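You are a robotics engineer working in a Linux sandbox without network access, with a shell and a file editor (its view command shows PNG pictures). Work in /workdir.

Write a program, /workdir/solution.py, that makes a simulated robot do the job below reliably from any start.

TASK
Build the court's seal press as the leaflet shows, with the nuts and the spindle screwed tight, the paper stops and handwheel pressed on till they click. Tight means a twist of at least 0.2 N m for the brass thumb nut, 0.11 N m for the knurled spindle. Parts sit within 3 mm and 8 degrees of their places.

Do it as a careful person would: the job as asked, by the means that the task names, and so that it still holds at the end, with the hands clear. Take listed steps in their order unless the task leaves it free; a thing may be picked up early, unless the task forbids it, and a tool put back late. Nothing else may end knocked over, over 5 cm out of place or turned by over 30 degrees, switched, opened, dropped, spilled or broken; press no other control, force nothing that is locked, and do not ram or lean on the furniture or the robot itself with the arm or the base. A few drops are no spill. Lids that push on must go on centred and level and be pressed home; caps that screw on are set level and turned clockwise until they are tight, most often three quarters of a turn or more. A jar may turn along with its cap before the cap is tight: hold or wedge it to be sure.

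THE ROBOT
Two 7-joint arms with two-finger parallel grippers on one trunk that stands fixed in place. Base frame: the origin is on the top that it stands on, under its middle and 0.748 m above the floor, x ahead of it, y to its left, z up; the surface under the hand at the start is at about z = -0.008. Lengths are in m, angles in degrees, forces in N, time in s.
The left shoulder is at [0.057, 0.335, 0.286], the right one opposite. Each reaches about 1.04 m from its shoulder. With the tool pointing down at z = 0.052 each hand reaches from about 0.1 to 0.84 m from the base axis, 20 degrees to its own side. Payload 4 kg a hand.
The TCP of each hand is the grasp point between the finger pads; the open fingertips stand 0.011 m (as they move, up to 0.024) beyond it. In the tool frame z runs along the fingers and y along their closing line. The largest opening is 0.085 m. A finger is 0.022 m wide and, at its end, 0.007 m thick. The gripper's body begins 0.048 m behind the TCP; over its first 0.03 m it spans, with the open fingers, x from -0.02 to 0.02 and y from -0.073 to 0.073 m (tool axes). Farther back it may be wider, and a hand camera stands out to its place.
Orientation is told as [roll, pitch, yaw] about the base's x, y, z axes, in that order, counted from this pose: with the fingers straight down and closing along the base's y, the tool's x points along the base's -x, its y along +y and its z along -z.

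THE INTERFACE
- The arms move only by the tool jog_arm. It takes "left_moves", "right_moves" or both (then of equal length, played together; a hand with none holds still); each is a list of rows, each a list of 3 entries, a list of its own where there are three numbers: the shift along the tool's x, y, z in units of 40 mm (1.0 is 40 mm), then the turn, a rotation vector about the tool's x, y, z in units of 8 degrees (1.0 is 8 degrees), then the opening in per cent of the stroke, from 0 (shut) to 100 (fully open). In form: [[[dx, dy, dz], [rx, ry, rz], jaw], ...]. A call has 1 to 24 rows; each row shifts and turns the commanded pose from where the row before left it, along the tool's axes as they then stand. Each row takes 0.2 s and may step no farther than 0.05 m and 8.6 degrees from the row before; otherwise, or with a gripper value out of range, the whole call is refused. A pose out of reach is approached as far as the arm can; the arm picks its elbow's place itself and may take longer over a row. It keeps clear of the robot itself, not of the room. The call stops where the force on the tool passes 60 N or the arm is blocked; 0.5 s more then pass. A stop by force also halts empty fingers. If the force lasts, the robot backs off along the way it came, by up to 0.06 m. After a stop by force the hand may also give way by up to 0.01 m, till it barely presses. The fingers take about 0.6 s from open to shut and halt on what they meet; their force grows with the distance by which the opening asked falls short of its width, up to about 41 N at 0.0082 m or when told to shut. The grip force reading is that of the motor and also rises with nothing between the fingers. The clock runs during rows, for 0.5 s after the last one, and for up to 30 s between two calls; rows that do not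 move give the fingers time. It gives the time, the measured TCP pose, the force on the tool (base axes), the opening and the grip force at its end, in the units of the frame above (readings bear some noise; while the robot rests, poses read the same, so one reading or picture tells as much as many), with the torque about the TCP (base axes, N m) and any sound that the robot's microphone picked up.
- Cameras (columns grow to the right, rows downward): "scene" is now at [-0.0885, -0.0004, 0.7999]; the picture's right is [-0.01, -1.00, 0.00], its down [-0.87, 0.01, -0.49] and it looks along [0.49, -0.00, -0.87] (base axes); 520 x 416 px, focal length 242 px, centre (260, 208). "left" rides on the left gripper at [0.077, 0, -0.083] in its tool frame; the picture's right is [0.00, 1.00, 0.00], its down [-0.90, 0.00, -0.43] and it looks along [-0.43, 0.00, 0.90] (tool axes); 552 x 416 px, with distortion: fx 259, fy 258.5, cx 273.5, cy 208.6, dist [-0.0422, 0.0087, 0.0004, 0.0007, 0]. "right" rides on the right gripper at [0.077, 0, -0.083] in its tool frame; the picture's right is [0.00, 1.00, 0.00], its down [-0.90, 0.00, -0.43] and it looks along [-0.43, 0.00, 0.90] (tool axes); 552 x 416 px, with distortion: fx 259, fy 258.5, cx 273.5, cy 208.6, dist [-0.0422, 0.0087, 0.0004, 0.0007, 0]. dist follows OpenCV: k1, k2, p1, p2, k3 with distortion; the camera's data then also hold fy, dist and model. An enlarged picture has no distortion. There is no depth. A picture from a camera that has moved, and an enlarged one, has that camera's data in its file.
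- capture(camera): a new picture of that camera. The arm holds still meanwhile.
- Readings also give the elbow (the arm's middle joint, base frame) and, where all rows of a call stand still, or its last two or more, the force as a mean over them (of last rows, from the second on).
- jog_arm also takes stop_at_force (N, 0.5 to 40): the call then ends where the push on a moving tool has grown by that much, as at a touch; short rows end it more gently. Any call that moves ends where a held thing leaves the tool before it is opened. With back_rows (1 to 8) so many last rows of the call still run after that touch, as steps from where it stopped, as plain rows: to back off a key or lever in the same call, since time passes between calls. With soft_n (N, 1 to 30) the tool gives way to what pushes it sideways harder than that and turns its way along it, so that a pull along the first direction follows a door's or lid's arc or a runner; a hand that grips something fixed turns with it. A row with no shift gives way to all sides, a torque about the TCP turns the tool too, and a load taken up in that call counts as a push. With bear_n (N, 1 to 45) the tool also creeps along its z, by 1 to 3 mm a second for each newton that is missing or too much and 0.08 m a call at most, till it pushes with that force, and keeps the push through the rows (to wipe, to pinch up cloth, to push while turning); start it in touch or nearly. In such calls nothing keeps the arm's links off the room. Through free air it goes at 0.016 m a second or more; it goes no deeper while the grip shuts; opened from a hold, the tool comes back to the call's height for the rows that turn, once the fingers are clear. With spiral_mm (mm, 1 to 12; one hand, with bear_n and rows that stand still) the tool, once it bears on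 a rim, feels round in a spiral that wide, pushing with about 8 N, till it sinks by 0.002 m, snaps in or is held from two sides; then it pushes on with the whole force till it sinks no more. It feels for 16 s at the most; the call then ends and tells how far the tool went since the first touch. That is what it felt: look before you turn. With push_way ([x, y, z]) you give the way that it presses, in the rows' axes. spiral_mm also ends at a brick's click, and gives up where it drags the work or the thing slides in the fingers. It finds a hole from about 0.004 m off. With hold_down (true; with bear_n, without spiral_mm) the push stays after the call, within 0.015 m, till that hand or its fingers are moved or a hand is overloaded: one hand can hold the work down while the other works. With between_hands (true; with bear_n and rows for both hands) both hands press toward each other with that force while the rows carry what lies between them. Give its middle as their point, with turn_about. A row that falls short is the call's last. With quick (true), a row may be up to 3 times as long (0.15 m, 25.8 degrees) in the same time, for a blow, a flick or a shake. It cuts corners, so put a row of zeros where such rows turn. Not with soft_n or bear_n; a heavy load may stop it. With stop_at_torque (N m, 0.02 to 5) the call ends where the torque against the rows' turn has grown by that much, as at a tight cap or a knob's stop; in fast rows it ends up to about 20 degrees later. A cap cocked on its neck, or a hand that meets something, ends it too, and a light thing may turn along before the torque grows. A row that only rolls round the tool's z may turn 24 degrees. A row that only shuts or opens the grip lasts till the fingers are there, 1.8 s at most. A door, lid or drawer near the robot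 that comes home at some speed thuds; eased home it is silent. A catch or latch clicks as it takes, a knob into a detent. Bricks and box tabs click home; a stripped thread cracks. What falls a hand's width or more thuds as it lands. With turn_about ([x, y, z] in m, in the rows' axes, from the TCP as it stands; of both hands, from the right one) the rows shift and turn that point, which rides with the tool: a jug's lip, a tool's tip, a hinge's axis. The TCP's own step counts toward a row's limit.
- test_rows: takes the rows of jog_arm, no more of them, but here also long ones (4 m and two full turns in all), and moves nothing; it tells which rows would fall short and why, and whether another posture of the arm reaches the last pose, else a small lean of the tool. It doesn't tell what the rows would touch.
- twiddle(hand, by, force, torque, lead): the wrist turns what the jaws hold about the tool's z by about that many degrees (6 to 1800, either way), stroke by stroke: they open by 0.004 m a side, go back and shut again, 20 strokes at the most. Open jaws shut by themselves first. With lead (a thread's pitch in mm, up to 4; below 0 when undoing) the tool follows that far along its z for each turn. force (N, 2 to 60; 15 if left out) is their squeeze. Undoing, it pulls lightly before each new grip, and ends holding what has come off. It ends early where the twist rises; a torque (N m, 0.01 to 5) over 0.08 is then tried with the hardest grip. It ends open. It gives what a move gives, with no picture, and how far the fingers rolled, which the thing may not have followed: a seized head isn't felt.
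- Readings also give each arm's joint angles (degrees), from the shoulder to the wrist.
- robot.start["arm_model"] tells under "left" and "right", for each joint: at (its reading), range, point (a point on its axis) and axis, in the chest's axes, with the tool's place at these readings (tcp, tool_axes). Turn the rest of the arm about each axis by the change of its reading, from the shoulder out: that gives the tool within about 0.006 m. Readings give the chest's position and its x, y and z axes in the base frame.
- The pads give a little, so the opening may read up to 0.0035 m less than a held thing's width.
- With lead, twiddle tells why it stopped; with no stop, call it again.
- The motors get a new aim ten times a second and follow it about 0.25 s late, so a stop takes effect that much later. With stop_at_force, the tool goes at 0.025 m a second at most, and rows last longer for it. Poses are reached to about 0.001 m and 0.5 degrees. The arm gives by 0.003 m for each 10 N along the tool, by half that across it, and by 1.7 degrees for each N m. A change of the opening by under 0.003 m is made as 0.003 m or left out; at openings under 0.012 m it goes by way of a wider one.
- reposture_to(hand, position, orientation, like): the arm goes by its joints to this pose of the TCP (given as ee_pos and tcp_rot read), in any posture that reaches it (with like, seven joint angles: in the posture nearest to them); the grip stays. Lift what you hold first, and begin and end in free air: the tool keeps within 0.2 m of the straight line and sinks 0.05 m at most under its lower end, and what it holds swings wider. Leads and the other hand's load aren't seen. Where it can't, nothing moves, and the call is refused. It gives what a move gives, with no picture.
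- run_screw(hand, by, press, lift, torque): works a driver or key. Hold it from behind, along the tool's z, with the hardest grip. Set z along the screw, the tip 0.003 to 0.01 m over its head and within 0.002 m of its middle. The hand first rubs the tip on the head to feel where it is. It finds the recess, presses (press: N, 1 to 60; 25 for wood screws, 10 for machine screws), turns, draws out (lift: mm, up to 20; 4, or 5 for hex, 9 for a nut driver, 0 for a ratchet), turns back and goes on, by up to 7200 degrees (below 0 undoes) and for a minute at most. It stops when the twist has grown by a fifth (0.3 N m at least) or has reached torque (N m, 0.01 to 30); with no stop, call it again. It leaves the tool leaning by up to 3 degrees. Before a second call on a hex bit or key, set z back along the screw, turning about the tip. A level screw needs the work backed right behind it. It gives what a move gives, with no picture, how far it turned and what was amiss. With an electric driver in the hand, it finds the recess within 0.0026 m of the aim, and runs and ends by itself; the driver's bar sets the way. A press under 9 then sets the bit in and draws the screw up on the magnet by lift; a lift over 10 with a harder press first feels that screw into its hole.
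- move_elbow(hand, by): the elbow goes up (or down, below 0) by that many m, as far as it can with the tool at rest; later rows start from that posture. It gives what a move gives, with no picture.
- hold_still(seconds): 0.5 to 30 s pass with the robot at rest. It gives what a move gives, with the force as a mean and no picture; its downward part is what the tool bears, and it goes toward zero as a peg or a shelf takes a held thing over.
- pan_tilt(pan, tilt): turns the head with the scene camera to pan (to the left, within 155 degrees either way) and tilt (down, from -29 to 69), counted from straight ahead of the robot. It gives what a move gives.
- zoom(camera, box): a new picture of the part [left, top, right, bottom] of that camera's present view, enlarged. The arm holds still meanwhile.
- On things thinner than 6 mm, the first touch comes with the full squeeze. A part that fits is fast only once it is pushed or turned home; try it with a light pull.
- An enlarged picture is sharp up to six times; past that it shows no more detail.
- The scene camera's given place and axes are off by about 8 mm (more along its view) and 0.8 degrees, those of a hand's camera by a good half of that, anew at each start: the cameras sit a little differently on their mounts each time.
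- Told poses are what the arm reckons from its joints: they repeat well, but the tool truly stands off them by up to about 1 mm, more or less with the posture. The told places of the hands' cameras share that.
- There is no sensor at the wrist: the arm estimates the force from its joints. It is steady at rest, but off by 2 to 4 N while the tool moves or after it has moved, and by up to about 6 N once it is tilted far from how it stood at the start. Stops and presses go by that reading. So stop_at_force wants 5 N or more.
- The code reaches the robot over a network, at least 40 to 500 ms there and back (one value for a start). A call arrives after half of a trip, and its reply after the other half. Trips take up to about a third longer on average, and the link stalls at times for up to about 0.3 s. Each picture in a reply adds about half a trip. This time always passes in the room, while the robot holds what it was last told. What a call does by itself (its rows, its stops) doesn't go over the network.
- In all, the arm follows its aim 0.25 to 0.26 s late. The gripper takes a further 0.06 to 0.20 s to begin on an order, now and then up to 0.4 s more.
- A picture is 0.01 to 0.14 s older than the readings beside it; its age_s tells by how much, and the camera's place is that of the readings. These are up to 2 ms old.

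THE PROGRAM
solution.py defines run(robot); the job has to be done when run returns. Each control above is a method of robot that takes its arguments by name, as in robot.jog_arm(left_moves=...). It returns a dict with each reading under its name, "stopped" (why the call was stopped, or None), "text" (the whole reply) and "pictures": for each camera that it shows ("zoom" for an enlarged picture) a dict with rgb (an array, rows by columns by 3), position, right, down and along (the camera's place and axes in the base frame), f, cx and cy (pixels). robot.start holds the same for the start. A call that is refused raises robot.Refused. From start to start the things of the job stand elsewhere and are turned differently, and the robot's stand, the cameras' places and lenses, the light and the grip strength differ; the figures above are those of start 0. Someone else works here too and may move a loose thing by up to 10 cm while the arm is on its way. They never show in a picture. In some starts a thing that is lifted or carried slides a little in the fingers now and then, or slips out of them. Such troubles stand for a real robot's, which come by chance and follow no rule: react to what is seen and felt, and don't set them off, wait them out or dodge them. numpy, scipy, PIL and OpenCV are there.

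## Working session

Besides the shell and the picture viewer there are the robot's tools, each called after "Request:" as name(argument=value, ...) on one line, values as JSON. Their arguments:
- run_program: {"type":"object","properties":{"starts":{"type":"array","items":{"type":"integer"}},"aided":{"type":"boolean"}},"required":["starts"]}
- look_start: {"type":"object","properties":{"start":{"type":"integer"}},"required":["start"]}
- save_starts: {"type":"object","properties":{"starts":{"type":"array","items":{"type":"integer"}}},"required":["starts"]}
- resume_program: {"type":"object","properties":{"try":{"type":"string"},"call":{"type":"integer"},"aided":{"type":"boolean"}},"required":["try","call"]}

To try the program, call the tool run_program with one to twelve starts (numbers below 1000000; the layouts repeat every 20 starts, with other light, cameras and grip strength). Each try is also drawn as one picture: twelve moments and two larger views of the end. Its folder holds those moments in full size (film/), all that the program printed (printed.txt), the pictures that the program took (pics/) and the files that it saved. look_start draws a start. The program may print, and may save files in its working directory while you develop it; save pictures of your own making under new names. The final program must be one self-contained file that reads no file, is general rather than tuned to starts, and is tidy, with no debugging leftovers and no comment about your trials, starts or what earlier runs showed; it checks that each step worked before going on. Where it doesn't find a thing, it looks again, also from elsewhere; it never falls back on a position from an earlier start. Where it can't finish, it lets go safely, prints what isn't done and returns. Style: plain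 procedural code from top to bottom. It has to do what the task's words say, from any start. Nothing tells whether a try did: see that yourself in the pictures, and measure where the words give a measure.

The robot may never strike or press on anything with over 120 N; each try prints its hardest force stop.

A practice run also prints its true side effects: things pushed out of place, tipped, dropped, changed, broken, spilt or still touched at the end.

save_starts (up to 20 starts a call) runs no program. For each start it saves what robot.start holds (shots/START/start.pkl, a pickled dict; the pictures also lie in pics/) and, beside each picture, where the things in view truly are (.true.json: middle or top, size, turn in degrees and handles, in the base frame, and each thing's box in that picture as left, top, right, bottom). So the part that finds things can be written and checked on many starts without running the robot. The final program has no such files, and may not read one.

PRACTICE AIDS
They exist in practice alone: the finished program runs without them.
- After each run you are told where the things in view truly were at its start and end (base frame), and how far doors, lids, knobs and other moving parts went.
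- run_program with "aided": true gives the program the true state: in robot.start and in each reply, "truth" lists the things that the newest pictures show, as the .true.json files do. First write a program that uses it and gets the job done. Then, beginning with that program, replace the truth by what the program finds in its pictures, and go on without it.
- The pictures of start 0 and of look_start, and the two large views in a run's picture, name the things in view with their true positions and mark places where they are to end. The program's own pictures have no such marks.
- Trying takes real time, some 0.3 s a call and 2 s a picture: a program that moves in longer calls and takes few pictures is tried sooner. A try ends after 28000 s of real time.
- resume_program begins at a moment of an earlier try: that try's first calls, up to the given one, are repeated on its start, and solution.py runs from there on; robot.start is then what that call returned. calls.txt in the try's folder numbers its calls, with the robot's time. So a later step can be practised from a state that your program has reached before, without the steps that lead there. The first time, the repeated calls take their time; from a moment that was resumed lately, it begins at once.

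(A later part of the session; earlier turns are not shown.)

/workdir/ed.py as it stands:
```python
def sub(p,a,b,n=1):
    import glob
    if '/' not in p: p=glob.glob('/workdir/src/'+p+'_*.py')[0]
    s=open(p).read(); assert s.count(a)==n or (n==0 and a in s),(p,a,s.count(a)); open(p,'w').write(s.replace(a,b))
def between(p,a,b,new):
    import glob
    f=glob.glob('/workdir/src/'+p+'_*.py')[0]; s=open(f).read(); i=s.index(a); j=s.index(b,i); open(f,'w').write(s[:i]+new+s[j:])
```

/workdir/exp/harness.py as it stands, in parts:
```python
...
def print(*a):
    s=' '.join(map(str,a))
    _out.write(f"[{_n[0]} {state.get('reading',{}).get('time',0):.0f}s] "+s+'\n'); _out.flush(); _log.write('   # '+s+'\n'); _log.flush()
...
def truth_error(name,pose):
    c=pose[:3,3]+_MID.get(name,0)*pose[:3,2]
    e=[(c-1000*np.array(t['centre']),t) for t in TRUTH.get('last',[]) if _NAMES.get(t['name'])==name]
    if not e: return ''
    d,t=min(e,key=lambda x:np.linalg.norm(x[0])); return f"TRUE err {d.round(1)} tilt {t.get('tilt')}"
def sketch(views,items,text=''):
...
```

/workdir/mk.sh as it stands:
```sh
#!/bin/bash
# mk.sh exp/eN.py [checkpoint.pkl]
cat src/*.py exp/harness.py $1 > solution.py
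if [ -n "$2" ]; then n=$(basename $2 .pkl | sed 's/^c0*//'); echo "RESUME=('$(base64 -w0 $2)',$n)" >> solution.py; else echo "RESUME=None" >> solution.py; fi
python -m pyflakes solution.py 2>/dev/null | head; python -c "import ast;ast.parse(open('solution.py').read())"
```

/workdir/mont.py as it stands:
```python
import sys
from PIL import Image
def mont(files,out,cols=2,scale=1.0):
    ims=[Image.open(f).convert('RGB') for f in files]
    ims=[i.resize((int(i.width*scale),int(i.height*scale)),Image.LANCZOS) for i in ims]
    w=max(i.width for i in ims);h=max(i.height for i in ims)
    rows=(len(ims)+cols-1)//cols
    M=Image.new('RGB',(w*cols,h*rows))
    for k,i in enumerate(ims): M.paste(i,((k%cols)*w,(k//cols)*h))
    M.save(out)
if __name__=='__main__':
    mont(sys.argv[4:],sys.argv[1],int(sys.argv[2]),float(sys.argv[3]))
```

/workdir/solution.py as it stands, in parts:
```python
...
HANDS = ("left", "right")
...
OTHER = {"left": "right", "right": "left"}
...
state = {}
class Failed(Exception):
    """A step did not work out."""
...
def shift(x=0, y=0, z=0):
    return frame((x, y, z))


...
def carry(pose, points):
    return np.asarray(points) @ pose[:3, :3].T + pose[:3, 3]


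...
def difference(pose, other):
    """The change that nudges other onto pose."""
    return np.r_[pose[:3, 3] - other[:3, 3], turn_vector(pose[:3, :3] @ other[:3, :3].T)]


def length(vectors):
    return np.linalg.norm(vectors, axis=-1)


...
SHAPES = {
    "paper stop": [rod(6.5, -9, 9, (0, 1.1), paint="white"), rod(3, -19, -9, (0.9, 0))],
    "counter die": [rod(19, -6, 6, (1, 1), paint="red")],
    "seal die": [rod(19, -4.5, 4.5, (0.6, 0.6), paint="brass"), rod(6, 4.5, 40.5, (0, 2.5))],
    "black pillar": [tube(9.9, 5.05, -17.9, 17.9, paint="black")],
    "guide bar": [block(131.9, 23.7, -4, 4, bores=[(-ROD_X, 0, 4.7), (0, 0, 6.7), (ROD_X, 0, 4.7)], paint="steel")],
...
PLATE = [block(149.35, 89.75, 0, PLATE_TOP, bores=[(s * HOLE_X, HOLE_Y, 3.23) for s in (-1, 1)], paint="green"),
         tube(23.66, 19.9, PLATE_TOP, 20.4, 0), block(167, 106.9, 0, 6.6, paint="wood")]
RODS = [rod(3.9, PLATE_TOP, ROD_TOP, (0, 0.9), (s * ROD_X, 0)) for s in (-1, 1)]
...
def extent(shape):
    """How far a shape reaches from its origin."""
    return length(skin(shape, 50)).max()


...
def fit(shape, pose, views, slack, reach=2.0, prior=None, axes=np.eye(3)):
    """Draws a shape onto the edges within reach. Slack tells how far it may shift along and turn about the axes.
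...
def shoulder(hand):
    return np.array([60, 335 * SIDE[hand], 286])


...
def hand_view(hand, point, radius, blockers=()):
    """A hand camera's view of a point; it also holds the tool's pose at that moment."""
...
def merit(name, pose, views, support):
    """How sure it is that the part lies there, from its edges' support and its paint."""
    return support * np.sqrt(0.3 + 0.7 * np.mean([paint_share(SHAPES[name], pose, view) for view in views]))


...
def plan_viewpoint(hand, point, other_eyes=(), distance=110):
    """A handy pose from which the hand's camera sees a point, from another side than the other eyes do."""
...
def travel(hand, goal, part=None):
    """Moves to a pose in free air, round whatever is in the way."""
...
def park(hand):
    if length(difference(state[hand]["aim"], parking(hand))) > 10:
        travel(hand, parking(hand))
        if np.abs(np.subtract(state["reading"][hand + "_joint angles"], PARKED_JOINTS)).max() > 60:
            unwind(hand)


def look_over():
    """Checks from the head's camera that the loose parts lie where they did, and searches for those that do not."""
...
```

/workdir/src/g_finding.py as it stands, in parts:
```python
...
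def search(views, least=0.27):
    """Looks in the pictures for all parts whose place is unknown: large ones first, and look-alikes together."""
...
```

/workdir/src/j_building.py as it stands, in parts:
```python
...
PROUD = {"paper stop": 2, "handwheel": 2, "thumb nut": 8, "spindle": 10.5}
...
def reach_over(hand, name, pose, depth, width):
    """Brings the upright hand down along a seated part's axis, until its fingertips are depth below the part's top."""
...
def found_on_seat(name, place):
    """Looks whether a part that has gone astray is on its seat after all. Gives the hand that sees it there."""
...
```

View /workdir/v/a.png

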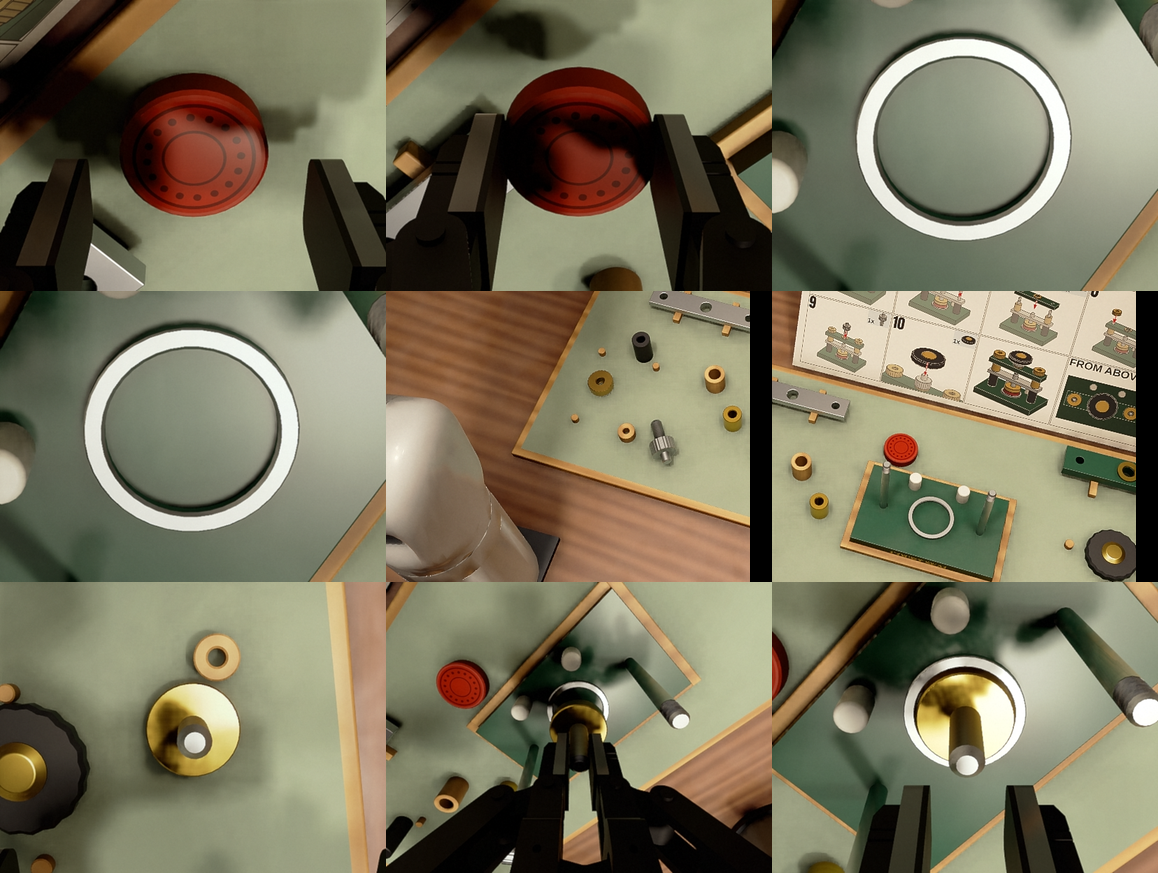

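```bash
cd /workdir && cat > exp/seatstats.py <<'EOF'
import re,glob,collections,numpy as np
d=collections.defaultdict(list)
for f in glob.glob('runs/02[1-4]_*/out.txt'):
    for l in open(f):
        m=re.search(r'\] seat ([a-z ]+) ([\d.]+) ([\d.]+) \[(.*?)\]',l)
        if m: d[m[1]].append([float(m[2]),float(m[3])]+[float(x) for x in m[4].split()])
np.set_printoptions(precision=2,suppress=True,linewidth=200)
for k,v in d.items():
    v=np.array(v); ps=((v[:,1]/v[:,0])**2-0.3)/0.7
    print(f'{k:13s}',len(v),'sup',np.percentile(v[:,0],[0,5,50]),'merit',np.percentile(v[:,1],[0,5,50]),'paint',np.percentile(ps,[0,5,50]),'dz',np.percentile(v[:,4],[0,5,50,95,100]))
EOF
python exp/seatstats.py; for s in 101 105; do echo $s; awk '$2>100 && $2<420' runs/025_start$s/calls.txt | awk '{printf "%s", ($4=="zoom")?"z":"."}'; echo; ls runs/025_start$s/pics | grep png | sed -n 25,95p | cut -c1-3 | tr '\n' ' '; echo; done
```

```text
paper stop    89 sup [0.03 0.58 0.64] merit [0.01 0.35 0.49] paint [-0.27  0.01  0.4 ] dz [-0.95 -0.7   0.97  4.75  4.93]
counter die   27 sup [0.53 0.55 0.65] merit [0.49 0.54 0.6 ] paint [0.69 0.73 0.8 ] dz [-0.91 -0.5   0.    0.41  0.54]
seal die      27 sup [0.64 0.64 0.7 ] merit [0.5  0.51 0.57] paint [0.32 0.37 0.5 ] dz [-0.79 -0.68 -0.05  0.64  0.79]
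black pillar  54 sup [0.77 0.78 0.83] merit [0.54 0.57 0.66] paint [0.21 0.32 0.46] dz [-0.21  0.05  0.56  1.16  1.6 ]
guide bar     27 sup [0.68 0.68 0.72] merit [0.59 0.6  0.64] paint [0.64 0.65 0.72] dz [-0.98 -0.83 -0.4   0.26  0.36]
brass pillar  57 sup [0.01 0.62 0.83] merit [0.   0.5  0.68] paint [-0.43  0.28  0.48] dz [-1.01  0.06  0.74  1.18  1.39]
bridge        27 sup [0.68 0.68 0.73] merit [0.5  0.52 0.55] paint [0.31 0.32 0.38] dz [-0.08  0.1   1.14  1.82  1.94]
thumb nut     237 sup [0.11 0.49 0.56] merit [0.06 0.32 0.44] paint [-0.17  0.17  0.43] dz [-2.25  0.55  3.98  9.19  9.53]
spindle       112 sup [0.55 0.58 0.64] merit [0.32 0.45 0.52] paint [0.01 0.24 0.53] dz [-1.01 -0.36  4.67 10.04 10.38]
handwheel     56 sup [0.48 0.48 0.51] merit [0.23 0.32 0.36] paint [-0.15  0.12  0.28] dz [-0.73 -0.61  0.41  1.65  1.81]
101
.z.z..z.....zzzzzz.z.z..z...z...z....z.......z.....zz.....z...zz.......z.zzzzzz..z.z..z...z..z....z......z...zz.......z.......z.zzzzzz.z.z..z
056 057 058 059 060 063 065 069 076 077 078 079 080 082 085 087 091 095 100 106 115 122 123 130 135 136 145 147 148 149 150 151 152 156 158 161 166 169 175 183 187 188 197 206 208 209 210 211 212 213 215 218 221 225 229 230 236 238 239 240 241 242 243 246 249 252 256 260 261 267 269 
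105
.z..z...z..z...z.....z....zz.......z..zz.......z.zzzzzz.z.z..z...z..z...z.......z...zz.......z.......z.zzzzzz..z..z..z...z..zz.....z.zzzzzz.z.z..z...z..zz.....z.zzzzzz.z.z..z...z...z....z.......z
054 055 056 057 058 061 063 067 072 076 081 088 094 095 105 109 110 119 121 122 123 124 125 126 129 131 135 139 143 147 156 161 162 171 180 182 183 184 185 186 187 191 194 197 202 205 206 212 215 216 217 218 219 220 222 224 228 232 235 236 243 245 246 247 248 249 250 252 254 258 262 
```

```bash
cd /workdir && P=runs/025_start105/pics; Q=runs/025_start101/pics; python mont.py v/a.png 4 0.6 $P/{088,094,095,105,109,110,119}_zoom.png $Q/{100,106,115,122,123,130,135,136,145}_zoom.png
```

```text
(no output)
```

View /workdir/v/a.png

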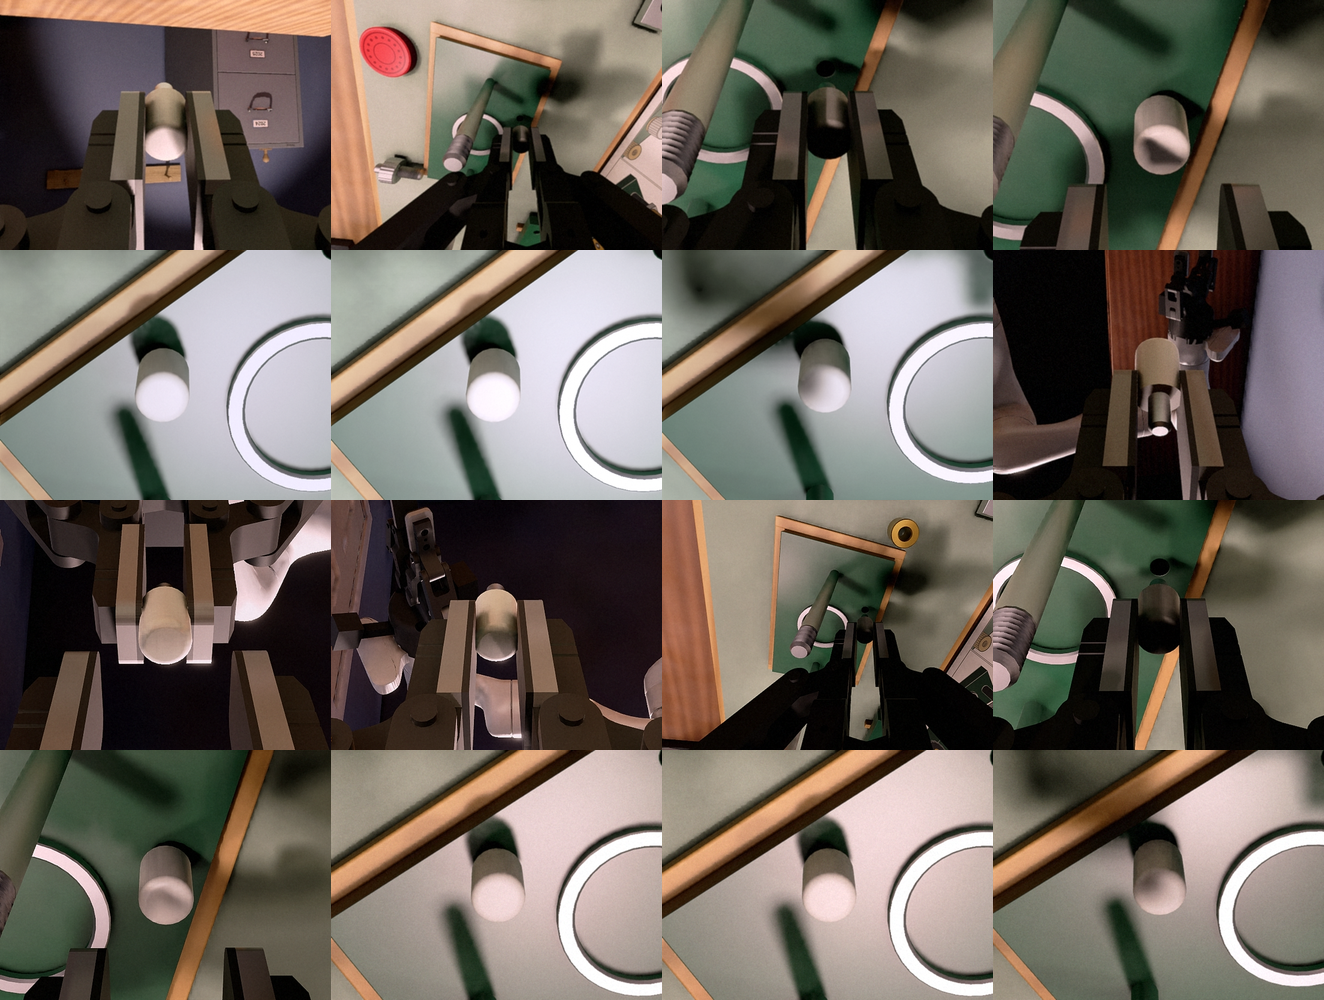

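```bash
cd /workdir && cp -r src bak/src_025 && cp solution.py bak/solution_025.py && sed -n 96,116p src/j_building.py && cat > /tmp/e.py <<'EOF'
import sys; sys.path.insert(0,'/workdir')
from ed import sub, between
between('j','def on_seat(','def reach_over(','''def seat_view(hand, name, place):
    press = state["press"]
    screens = [(RODS, press), (PLATE + state["built"], shift(z=-1) @ press)]
    return hand_view(hand, carry(press, place), extent(SHAPES[name]) + 12, screens)


def seated_pose(name, place, views):
    """The pose in which the views show the part on its seat, be it home or still proud, or None."""
    home, shape, proud = state["press"] @ shift(*place), SHAPES[name], PROUD.get(name, 0)
    fits = [fit(shape, home @ shift(z=rise), views, [1, 1, 2, 2, 2, 1], 2) for rise in np.arange(0, proud + 1, 2.6)]
    pose, support, _ = max(fits, key=lambda result: result[1])
    error = difference(pose, home)
    print("seat", name, round(support, 2), round(merit(name, pose, views, support), 2), error, truth_error(name, pose))  #DBG
    sketch(views, [(shape, pose)], f"seat {support:.2f}")  #DBG
    in_place = length(error[:2]) < 2.5 and length(error[3:]) < 6 and -3.5 < error[2] < proud + 4
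    return pose if in_place and support > 0.33 else None


def on_seat(hand, name, place):
    """The part's pose on its seat, as seen from where the hand is."""
    pose = seated_pose(name, place, [seat_view(hand, name, place)])
    if pose is None:
        raise Failed(f"the {name} is not on its seat")
    return pose


''')
between('j','def found_on_seat(','def build_in(','''def found_on_seat(name, place):
    """Looks from two sides whether a part that has gone astray is on its seat. Gives the hand that sees it there."""
    point, views = carry(state["press"], place), []
    hand = min(HANDS, key=lambda hand: length(point - shoulder(hand)))
    park(OTHER[hand])
    state[hand]["jaw"] = 100.0
    for _ in range(2):
        travel(hand, plan_viewpoint(hand, point + Z * 15, [view["pose"][:3, 3] for view in views]))
        views.append(seat_view(hand, name, place))
    return None if seated_pose(name, place, views) is None else hand


''')
EOF
python /tmp/e.py; cat exp/none.py; cat > exp/seatset.py <<'EOF'
_build_in=build_in
_seated=seated_pose
_label=[None]
def seated_pose(name,place,views):
    if _label[0]:
        pickle.dump(dict(name=name,place=place,label=_label[0],press=state['press'],built=state['built'],views=[{k:(cv2.imencode('.png',x)[1] if k=='rgb' else x) for k,x in v.items() if k not in('dx','dy','paints')} for v in views]),open(f's{_n[0]:04d}.pkl','wb'))
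    return _seated(name,place,views)
def _probe(label,name,place):
    _label[0]=label
    try: print('PROBE',label,name,found_on_seat(name,place))
    except Failed as e: print('PROBE failed',label,name,e)
    _label[0]=None
def build_in(name,place,entry):
    if 'leaflet' not in state: look_over()
    _probe('empty',name,place)
    before=list(state['built'])
    _build_in(name,place,entry)
    after=state['built']
    global seat_view
    sv=seat_view
    def seat_view(*a):
        state['built']=before
        try: return sv(*a)
        finally: state['built']=after
    _probe('full',name,place)
    seat_view=sv
EOF
./mk.sh exp/seatset.py
```

```text
def on_seat(hand, name, place):
    """The pose in which the hand's camera sees the part on its seat, be it home or still proud."""
    press, shape = state["press"], SHAPES[name]
    screens = [(RODS, press), (PLATE + state["built"], shift(z=-1) @ press)]
    view = hand_view(hand, carry(press, place), extent(shape) + 12, screens)
    fits = [fit(shape, press @ shift(*place) @ shift(z=rise), [view], [1, 1, 2, 2, 2, 1], 2)
            for rise in np.arange(0, PROUD.get(name, 0) + 1, 2.6)]
    pose, support, _ = max(fits, key=lambda result: result[1])
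    error = difference(pose, press @ shift(*place))
    print("seat", name, round(support, 2), round(merit(name, pose, [view], support), 2), error, truth_error(name, pose))  #DBG
    sketch([view], [(shape, pose)], f"seat {support:.2f}")  #DBG
    if support < 0.33 or length(error[:2]) > 2.5 or length(error[3:]) > 6 or error[2] > PROUD.get(name, 0) + 3:
        raise Failed(f"the {name} is not on its seat")
    return pose


def reach_over(hand, name, pose, depth, width):
    """Brings the upright hand down along a seated part's axis, until its fingertips are depth below the part's top."""
    top = max(map(top_of, SHAPES[name])) if depth < 0 else top_of(handle(name))
```

Request:
run_program(starts=[112,113,114,115,116,117,118,119,106,105], aided=true)

```text
start 112: the program ran to its end; ended at 2210 s after 936 calls; force stops 0; side effects: none; picture: runs/026_start112/film.png
truly, at the start (base frame, m): red counter die middle [0.377, 0.187, 0.013], turned 110.0 degrees; brass seal die middle [0.249, -0.197, 0.03], turned 119.0 degrees; steel guide bar middle [0.425, 0.165, 0.019], turned -97.0 degrees; green bridge middle [0.379, -0.212, 0.023], turned -97.0 degrees; long black pillar middle [0.497, 0.236, 0.006], turned 83.0 degrees; short brass pillar middle [0.367, 0.083, 0.019], turned 68.0 degrees; long black pillar middle [0.183, -0.284, 0.025], turned -163.0 degrees; short brass pillar middle [0.342, -0.376, 0.006], turned -10.0 degrees; brass thumb nut middle [0.406, 0.32, 0.007], turned -174.0 degrees; white paper stop middle [0.286, 0.351, 0.003], turned 60.0 degrees; brass thumb nut middle [0.258, -0.266, 0.014], turned -179.0 degrees; knurled spindle middle [0.199, -0.108, 0.02], turned 129.0 degrees; black handwheel middle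 [0.395, -0.049, 0.015], turned 84.0 degrees; seal press leaflet middle [0.555, -0.018, 0.13], turned -97.0 degrees; seal press base middle [0.297, -0.01, 0.06], turned -97.0 degrees; seal press board middle [0.312, -0.012, 0.015], turned -97.0 degrees
truly, at the end (base frame, m): red counter die middle [0.298, -0.011, 0.029], turned 43.0 degrees; brass seal die middle [0.298, -0.011, 0.057], turned 141.0 degrees; steel guide bar middle [0.298, -0.011, 0.063], turned -97.0 degrees; green bridge middle [0.298, -0.011, 0.098], turned -97.0 degrees; long black pillar middle [0.291, -0.061, 0.041], turned -138.0 degrees; short brass pillar middle [0.304, 0.041, 0.079], turned 47.0 degrees; long black pillar middle [0.304, 0.041, 0.041], turned -29.0 degrees; short brass pillar middle [0.291, -0.062, 0.079], turned -11.0 degrees; brass thumb nut middle [0.291, -0.062, 0.11], turned 29.0 degrees; white paper stop middle [0.333, 0.012, 0.027], turned -131.0 degrees; brass thumb nut middle [0.304, 0.041, 0.11], turned -172.0 degrees; white paper stop middle [0.327, -0.04, 0.027], turned -142.0 degrees; knurled spindle middle [0.298, -0.011, 0.106], turned 20.0 degrees; black handwheel middle [0.298, -0.011, 0.128], turned 91.0 degrees

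start 113: the program ran to its end; ended at 1930 s after 779 calls; force stops 0; side effects: none; picture: runs/026_start113/film.png
truly, at the start (base frame, m): red counter die middle [0.368, -0.019, 0.011], turned -90.0 degrees; brass seal die middle [0.205, -0.151, 0.027], turned 30.0 degrees; steel guide bar middle [0.392, 0.184, 0.017], turned -90.0 degrees; green bridge middle [0.393, -0.196, 0.02], turned -90.0 degrees; long black pillar middle [0.293, 0.261, 0.023], turned 101.0 degrees; short brass pillar middle [0.408, 0.086, 0.017], turned 148.0 degrees; long black pillar middle [0.412, -0.319, 0.023], turned -87.0 degrees; short brass pillar middle [0.352, -0.364, 0.004], turned 179.0 degrees; brass thumb nut middle [0.344, 0.248, 0.012], turned 86.0 degrees; brass thumb nut middle [0.272, -0.312, 0.012], turned 126.0 degrees; white paper stop middle [0.325, -0.277, 0.011], turned 62.0 degrees; knurled spindle middle [0.219, 0.082, 0.018], turned 30.0 degrees; black handwheel middle [0.3, -0.191, 0.013], turned -19.0 degrees; seal press leaflet middle [0.542, -0.005, 0.128], turned -90.0 degrees; seal press base middle [0.287, -0.006, 0.058], turned -90.0 degrees; seal press board middle [0.302, -0.006, 0.013], turned -90.0 degrees
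truly, at the end (base frame, m): red counter die middle [0.287, -0.006, 0.027], turned -31.0 degrees; brass seal die middle [0.287, -0.006, 0.055], turned 45.0 degrees; steel guide bar middle [0.287, -0.006, 0.061], turned -90.0 degrees; green bridge middle [0.287, -0.006, 0.096], turned -90.0 degrees; long black pillar middle [0.287, 0.046, 0.039], turned 86.0 degrees; short brass pillar middle [0.286, 0.046, 0.077], turned 72.0 degrees; long black pillar middle [0.287, -0.058, 0.039], turned -42.0 degrees; short brass pillar middle [0.287, -0.058, 0.077], turned 179.0 degrees; brass thumb nut middle [0.287, 0.046, 0.108], turned 70.0 degrees; white paper stop middle [0.32, 0.02, 0.025], turned -65.0 degrees; brass thumb nut middle [0.287, -0.058, 0.108], turned 131.0 degrees; white paper stop middle [0.32, -0.032, 0.025], turned -169.0 degrees; black handwheel middle [0.287, -0.006, 0.126], turned -20.0 degrees

start 114: the program ran to its end; ended at 2041 s after 858 calls; force stops 0; side effects: none; picture: runs/026_start114/film.png
truly, at the start (base frame, m): red counter die middle [0.238, 0.11, 0.008], turned 100.0 degrees; brass seal die middle [0.327, -0.16, 0.024], turned -39.0 degrees; steel guide bar middle [0.408, 0.211, 0.014], turned -83.0 degrees; green bridge middle [0.454, -0.166, 0.017], turned -83.0 degrees; long black pillar middle [0.175, 0.323, 0.02], turned -48.0 degrees; short brass pillar middle [0.304, 0.163, 0.014], turned 85.0 degrees; long black pillar middle [0.458, -0.27, 0.02], turned -58.0 degrees; short brass pillar middle [0.382, -0.224, 0.014], turned 88.0 degrees; brass thumb nut middle [0.377, 0.327, 0.009], turned 80.0 degrees; white paper stop middle [0.301, 0.353, -0.002], turned 62.0 degrees; brass thumb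 nut middle [0.342, -0.26, 0.009], turned 57.0 degrees; white paper stop middle [0.41, -0.317, 0.006], turned -128.0 degrees; knurled spindle middle [0.419, 0.105, 0.015], turned 167.0 degrees; black handwheel middle [0.444, -0.045, 0.009], turned -105.0 degrees; seal press leaflet middle [0.579, 0.041, 0.124], turned -83.0 degrees; seal press base middle [0.327, 0.01, 0.055], turned -83.0 degrees
truly, at the end (base frame, m): red counter die middle [0.326, 0.01, 0.024], turned 122.0 degrees; brass seal die middle [0.328, 0.009, 0.052], turned -33.0 degrees; steel guide bar middle [0.327, 0.01, 0.058], turned -83.0 degrees; green bridge middle [0.326, 0.01, 0.093], turned -83.0 degrees; long black pillar middle [0.32, 0.062, 0.036], turned -79.0 degrees; short brass pillar middle [0.32, 0.062, 0.074], turned 137.0 degrees; long black pillar middle [0.333, -0.041, 0.036], turned -21.0 degrees; short brass pillar middle [0.333, -0.042, 0.074], turned 125.0 degrees; brass thumb nut middle [0.333, -0.041, 0.105], turned 135.0 degrees; white paper stop middle [0.356, 0.04, 0.022], turned -55.0 degrees; brass thumb nut middle [0.32, 0.062, 0.105], turned 50.0 degrees; white paper stop middle [0.363, -0.012, 0.022], turned -144.0 degrees; knurled spindle middle [0.326, 0.01, 0.101], turned -77.0 degrees; black handwheel middle [0.326, 0.01, 0.123], turned -83.0 degrees

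start 115: the program ran to its end; ended at 1829 s after 735 calls; force stops 0; side effects: none; picture: runs/026_start115/film.png
truly, at the start (base frame, m): red counter die middle [0.308, 0.157, 0.012], turned -84.0 degrees; brass seal die middle [0.261, -0.141, 0.029], turned 100.0 degrees; steel guide bar middle [0.449, 0.131, 0.018], turned -89.0 degrees; green bridge middle [0.452, -0.249, 0.022], turned -89.0 degrees; long black pillar middle [0.27, 0.261, 0.024], turned 81.0 degrees; short brass pillar middle [0.327, 0.042, 0.018], turned 88.0 degrees; long black pillar middle [0.384, -0.314, 0.024], turned -33.0 degrees; short brass pillar middle [0.287, -0.365, 0.018], turned -101.0 degrees; brass thumb nut middle [0.33, 0.256, 0.013], turned 94.0 degrees; white paper stop middle [0.369, 0.265, 0.012], turned -52.0 degrees; brass thumb nut middle [0.468, -0.352, 0.013], turned -100.0 degrees; white paper stop middle [0.332, -0.346, 0.012], turned 48.0 degrees; knurled spindle middle [0.333, 0.095, 0.019], turned 111.0 degrees; black handwheel middle [0.439, -0.106, 0.014], turned 179.0 degrees; seal press leaflet middle [0.6, -0.057, 0.129], turned -89.0 degrees; seal press base middle [0.345, -0.06, 0.059], turned -89.0 degrees
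truly, at the end (base frame, m): red counter die middle [0.345, -0.06, 0.028], turned -23.0 degrees; brass seal die middle [0.346, -0.06, 0.056], turned 105.0 degrees; steel guide bar middle [0.346, -0.06, 0.062], turned -90.0 degrees; green bridge middle [0.345, -0.06, 0.097], turned -90.0 degrees; long black pillar middle [0.345, -0.008, 0.04], turned 53.0 degrees; short brass pillar middle [0.345, -0.008, 0.078], turned 103.0 degrees; long black pillar middle [0.346, -0.112, 0.04], turned 13.0 degrees; short brass pillar middle [0.346, -0.112, 0.078], turned 42.0 degrees; brass thumb nut middle [0.345, -0.008, 0.109], turned 75.0 degrees; white paper stop middle [0.378, -0.034, 0.026], turned -179.0 degrees; brass thumb nut middle [0.346, -0.112, 0.109], turned -70.0 degrees; white paper stop middle [0.379, -0.086, 0.026], turned 83.0 degrees; knurled spindle middle [0.345, -0.06, 0.105], turned -83.0 degrees; black handwheel middle [0.345, -0.06, 0.127], turned -167.0 degrees

start 116: the program ran to its end; ended at 1965 s after 808 calls; force stops 0; side effects: none; picture: runs/026_start116/film.png
truly, at the start (base frame, m): red counter die middle [0.381, 0.019, 0.015], turned -85.0 degrees; brass seal die middle [0.236, -0.129, 0.032], turned 85.0 degrees; steel guide bar middle [0.39, 0.159, 0.021], turned -94.0 degrees; green bridge middle [0.364, -0.19, 0.025], turned 103.0 degrees; long black pillar middle [0.346, 0.214, 0.027], turned -148.0 degrees; short brass pillar middle [0.261, 0.191, 0.021], turned 68.0 degrees; long black pillar middle [0.15, -0.275, 0.027], turned 48.0 degrees; short brass pillar middle [0.43, -0.307, 0.009], turned 89.0 degrees; brass thumb nut middle [0.26, 0.289, 0.016], turned 7.0 degrees; white paper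 stop middle [0.37, 0.25, 0.016], turned -7.0 degrees; brass thumb nut middle [0.238, -0.331, 0.016], turned -131.0 degrees; knurled spindle middle [0.346, 0.127, 0.022], turned -102.0 degrees; black handwheel middle [0.365, -0.077, 0.017], turned 179.0 degrees; seal press leaflet middle [0.526, -0.042, 0.132], turned -94.0 degrees; seal press base middle [0.272, -0.023, 0.063], turned -94.0 degrees; seal press board middle [0.287, -0.024, 0.017], turned -94.0 degrees
truly, at the end (base frame, m): red counter die middle [0.272, -0.024, 0.031], turned -134.0 degrees; brass seal die middle [0.273, -0.024, 0.06], turned 95.0 degrees; steel guide bar middle [0.273, -0.023, 0.065], turned -94.0 degrees; green bridge middle [0.273, -0.023, 0.101], turned 86.0 degrees; long black pillar middle [0.276, 0.028, 0.043], turned -167.0 degrees; short brass pillar middle [0.276, 0.028, 0.081], turned 48.0 degrees; long black pillar middle [0.268, -0.075, 0.043], turned 99.0 degrees; short brass pillar middle [0.268, -0.076, 0.081], turned -31.0 degrees; brass thumb nut middle [0.276, 0.028, 0.112], turned -32.0 degrees; white paper stop middle [0.307, 0.0, 0.029], turned -79.0 degrees; brass thumb nut middle [0.268, -0.075, 0.112], turned 166.0 degrees; white paper stop middle [0.303, -0.052, 0.03], turned 99.0 degrees; knurled spindle middle [0.273, -0.023, 0.108], turned -87.0 degrees; black handwheel middle [0.273, -0.023, 0.13], turned -170.0 degrees

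start 117: the program ran to its end; ended at 1799 s after 734 calls; force stops 0; side effects: none; picture: runs/026_start117/film.png
truly, at the start (base frame, m): red counter die middle [0.303, 0.279, 0.01], turned 116.0 degrees; brass seal die middle [0.44, 0.122, 0.027], turned -122.0 degrees; steel guide bar middle [0.441, 0.297, 0.016], turned -89.0 degrees; green bridge middle [0.448, -0.083, 0.02], turned -89.0 degrees; long black pillar middle [0.358, 0.352, 0.022], turned -11.0 degrees; short brass pillar middle [0.329, 0.205, 0.016], turned 165.0 degrees; long black pillar middle [0.363, -0.245, 0.003], turned 5.0 degrees; short brass pillar middle [0.471, -0.176, 0.016], turned -161.0 degrees; brass thumb nut middle [0.364, 0.445, 0.006], turned 148.0 degrees; white paper stop middle [0.306, 0.387, 0.01], turned 55.0 degrees; brass thumb nut middle [0.398, -0.117, 0.011], turned -92.0 degrees; white paper stop middle [0.308, -0.138, 0.01], turned -91.0 degrees; knurled spindle middle [0.455, 0.061, 0.017], turned 19.0 degrees; black handwheel middle [0.313, -0.062, 0.012], turned 127.0 degrees; seal press leaflet middle [0.594, 0.11, 0.127], turned -89.0 degrees; seal press base middle [0.34, 0.105, 0.057], turned -89.0 degrees
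truly, at the end (base frame, m): red counter die middle [0.34, 0.105, 0.026], turned 132.0 degrees; brass seal die middle [0.341, 0.105, 0.054], turned -137.0 degrees; steel guide bar middle [0.34, 0.106, 0.06], turned -89.0 degrees; green bridge middle [0.339, 0.106, 0.095], turned -89.0 degrees; long black pillar middle [0.339, 0.157, 0.038], turned 72.0 degrees; short brass pillar middle [0.339, 0.157, 0.076], turned 150.0 degrees; long black pillar middle [0.34, 0.053, 0.038], turned -122.0 degrees; brass thumb nut middle [0.34, 0.053, 0.107], turned -10.0 degrees; white paper stop middle [0.372, 0.132, 0.024], turned -72.0 degrees; brass thumb nut middle [0.339, 0.157, 0.107], turned -77.0 degrees; white paper stop middle [0.373, 0.08, 0.024], turned -140.0 degrees; knurled spindle middle [0.339, 0.106, 0.103], turned -70.0 degrees; black handwheel middle [0.339, 0.106, 0.125], turned 142.0 degrees; seal press leaflet middle [0.594, 0.11, 0.127], turned -89.0 degrees

start 118: the program ran to its end; ended at 1775 s after 786 calls; force stops 0; side effects: none; picture: runs/026_start118/film.png
truly, at the start (base frame, m): red counter die middle [0.217, 0.114, 0.011], turned 11.0 degrees; brass seal die middle [0.261, -0.213, 0.028], turned -141.0 degrees; steel guide bar middle [0.402, 0.164, 0.017], turned -94.0 degrees; green bridge middle [0.376, -0.215, 0.021], turned -94.0 degrees; long black pillar middle [0.334, 0.252, 0.023], turned -128.0 degrees; short brass pillar middle [0.338, 0.157, 0.017], turned 14.0 degrees; long black pillar middle [0.316, -0.261, 0.023], turned 56.0 degrees; short brass pillar middle [0.203, -0.273, 0.017], turned -134.0 degrees; brass thumb nut middle [0.368, 0.296, 0.012], turned 81.0 degrees; brass thumb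 nut middle [0.226, -0.329, 0.012], turned -93.0 degrees; white paper stop middle [0.349, -0.316, 0.012], turned 23.0 degrees; knurled spindle middle [0.275, -0.142, 0.018], turned 74.0 degrees; black handwheel middle [0.383, -0.06, 0.013], turned 114.0 degrees; seal press leaflet middle [0.542, -0.02, 0.128], turned -93.0 degrees; seal press base middle [0.284, -0.018, 0.058], turned -94.0 degrees; seal press board middle [0.299, -0.019, 0.013], turned -94.0 degrees
truly, at the end (base frame, m): red counter die middle [0.284, -0.018, 0.027], turned 22.0 degrees; brass seal die middle [0.285, -0.019, 0.056], turned -130.0 degrees; steel guide bar middle [0.284, -0.019, 0.061], turned -94.0 degrees; green bridge middle [0.284, -0.019, 0.096], turned -94.0 degrees; long black pillar middle [0.288, 0.034, 0.039], turned -134.0 degrees; short brass pillar middle [0.288, 0.034, 0.077], turned -50.0 degrees; long black pillar middle [0.28, -0.071, 0.039], turned 52.0 degrees; short brass pillar middle [0.281, -0.07, 0.077], turned 51.0 degrees; brass thumb nut middle [0.288, 0.034, 0.108], turned 2.0 degrees; white paper stop middle [0.319, 0.005, 0.025], turned -63.0 degrees; brass thumb nut middle [0.28, -0.07, 0.108], turned -142.0 degrees; white paper stop middle [0.315, -0.047, 0.025], turned -161.0 degrees; black handwheel middle [0.284, -0.019, 0.126], turned 125.0 degrees

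start 119: the program ran to its end; ended at 1877 s after 830 calls; force stops 0; side effects: none; picture: runs/026_start119/film.png
truly, at the start (base frame, m): red counter die middle [0.239, 0.116, 0.011], turned 20.0 degrees; brass seal die middle [0.42, -0.043, 0.027], turned 3.0 degrees; steel guide bar middle [0.411, 0.176, 0.017], turned -92.0 degrees; green bridge middle [0.398, -0.204, 0.02], turned -92.0 degrees; long black pillar middle [0.445, 0.271, 0.023], turned -21.0 degrees; short brass pillar middle [0.334, 0.166, 0.017], turned -80.0 degrees; long black pillar middle [0.185, -0.301, 0.023], turned 33.0 degrees; short brass pillar middle [0.335, -0.281, 0.017], turned -40.0 degrees; brass thumb nut middle [0.361, 0.315, 0.012], turned -19.0 degrees; white paper stop middle [0.316, 0.223, 0.011], turned -127.0 degrees; brass thumb nut middle [0.186, -0.345, 0.006], turned -10.0 degrees; white paper stop middle [0.263, -0.24, 0.011], turned -132.0 degrees; knurled spindle middle [0.408, 0.023, 0.018], turned 89.0 degrees; black handwheel middle [0.314, -0.156, 0.012], turned -92.0 degrees; seal press leaflet middle [0.554, -0.019, 0.127], turned -92.0 degrees; seal press base middle [0.3, -0.01, 0.058], turned -92.0 degrees
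truly, at the end (base frame, m): red counter die middle [0.299, -0.011, 0.027], turned 33.0 degrees; brass seal die middle [0.299, -0.011, 0.055], turned 16.0 degrees; steel guide bar middle [0.3, -0.011, 0.061], turned -92.0 degrees; green bridge middle [0.299, -0.01, 0.096], turned -92.0 degrees; long black pillar middle [0.301, 0.041, 0.039], turned -54.0 degrees; short brass pillar middle [0.301, 0.041, 0.077], turned -36.0 degrees; long black pillar middle [0.297, -0.063, 0.039], turned 9.0 degrees; short brass pillar middle [0.297, -0.063, 0.077], turned -41.0 degrees; brass thumb nut middle [0.301, 0.041, 0.107], turned -92.0 degrees; white paper stop middle [0.333, 0.014, 0.025], turned 134.0 degrees; brass thumb nut middle [0.297, -0.063, 0.107], turned 106.0 degrees; white paper stop middle [0.331, -0.038, 0.025], turned 170.0 degrees; knurled spindle middle [0.299, -0.01, 0.104], turned -73.0 degrees; black handwheel middle [0.299, -0.01, 0.125], turned -94.0 degrees

start 106: the program ran to its end; ended at 1896 s after 761 calls; force stops 0; side effects: none; picture: runs/026_start106/film.png
truly, at the start (base frame, m): red counter die middle [0.408, 0.116, 0.01], turned 162.0 degrees; brass seal die middle [0.235, -0.161, 0.026], turned -75.0 degrees; steel guide bar middle [0.404, 0.219, 0.016], turned -92.0 degrees; green bridge middle [0.401, -0.162, 0.019], turned -92.0 degrees; long black pillar middle [0.333, 0.27, 0.022], turned 6.0 degrees; short brass pillar middle [0.278, 0.15, 0.016], turned -107.0 degrees; long black pillar middle [0.195, -0.282, 0.022], turned 29.0 degrees; short brass pillar middle [0.219, -0.246, 0.016], turned -92.0 degrees; brass thumb nut middle [0.283, 0.302, 0.011], turned -137.0 degrees; white paper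 stop middle [0.424, 0.321, 0.01], turned -123.0 degrees; brass thumb nut middle [0.341, -0.288, 0.011], turned 69.0 degrees; knurled spindle middle [0.233, 0.214, 0.017], turned 123.0 degrees; black handwheel middle [0.307, -0.157, 0.012], turned -101.0 degrees; seal press leaflet middle [0.548, 0.024, 0.126], turned -92.0 degrees; seal press base middle [0.293, 0.032, 0.057], turned -92.0 degrees; seal press board middle [0.308, 0.032, 0.012], turned -92.0 degrees
truly, at the end (base frame, m): red counter die middle [0.293, 0.032, 0.026], turned 115.0 degrees; brass seal die middle [0.294, 0.032, 0.054], turned -47.0 degrees; steel guide bar middle [0.294, 0.032, 0.06], turned -92.0 degrees; green bridge middle [0.293, 0.032, 0.095], turned -91.0 degrees; long black pillar middle [0.295, 0.084, 0.038], turned 3.0 degrees; long black pillar middle [0.292, -0.021, 0.038], turned 116.0 degrees; short brass pillar middle [0.292, -0.02, 0.076], turned -120.0 degrees; brass thumb nut middle [0.295, 0.084, 0.107], turned -170.0 degrees; white paper stop middle [0.327, 0.057, 0.024], turned -172.0 degrees; brass thumb nut middle [0.292, -0.02, 0.107], turned 51.0 degrees; white paper stop middle [0.326, 0.005, 0.024], turned 25.0 degrees; black handwheel middle [0.293, 0.032, 0.125], turned -87.0 degrees

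start 105: the program ran to its end; ended at 1908 s after 818 calls; force stops 0; side effects: none; picture: runs/026_start105/film.png
truly, at the start (base frame, m): red counter die middle [0.226, 0.059, 0.006], turned -68.0 degrees; brass seal die middle [0.423, -0.076, 0.023], turned 179.0 degrees; steel guide bar middle [0.424, 0.185, 0.012], turned -94.0 degrees; green bridge middle [0.398, -0.194, 0.016], turned -94.0 degrees; long black pillar middle [0.247, 0.296, 0.018], turned -74.0 degrees; short brass pillar middle [0.324, 0.171, 0.012], turned 82.0 degrees; long black pillar middle [0.348, -0.318, 0.018], turned 131.0 degrees; short brass pillar middle [0.46, -0.281, 0.0], turned 84.0 degrees; brass thumb nut middle [0.309, 0.306, 0.007], turned -17.0 degrees; white paper stop middle [0.353, 0.269, 0.007], turned 26.0 degrees; brass thumb nut middle [0.271, -0.319, 0.007], turned 158.0 degrees; white paper stop middle [0.337, -0.273, 0.007], turned 122.0 degrees; knurled spindle middle [0.226, -0.058, 0.013], turned -2.0 degrees; black handwheel middle [0.256, -0.164, 0.008], turned 52.0 degrees; seal press leaflet middle [0.56, -0.014, 0.123], turned -94.0 degrees; seal press base middle [0.306, 0.003, 0.054], turned -94.0 degrees
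truly, at the end (base frame, m): red counter die middle [0.307, 0.003, 0.022], turned -26.0 degrees; brass seal die middle [0.307, 0.002, 0.051], turned -155.0 degrees; steel guide bar middle [0.306, 0.002, 0.056], turned -94.0 degrees; green bridge middle [0.306, 0.002, 0.092], turned -94.0 degrees; long black pillar middle [0.31, 0.054, 0.034], turned 116.0 degrees; short brass pillar middle [0.31, 0.055, 0.072], turned 18.0 degrees; long black pillar middle [0.303, -0.05, 0.034], turned 165.0 degrees; short brass pillar middle [0.303, -0.05, 0.072], turned 84.0 degrees; brass thumb nut middle [0.31, 0.054, 0.103], turned -52.0 degrees; white paper stop middle [0.341, 0.026, 0.02], turned -78.0 degrees; brass thumb nut middle [0.303, -0.049, 0.103], turned 166.0 degrees; white paper stop middle [0.337, -0.026, 0.02], turned -166.0 degrees; black handwheel middle [0.306, 0.002, 0.121], turned 77.0 degrees
```

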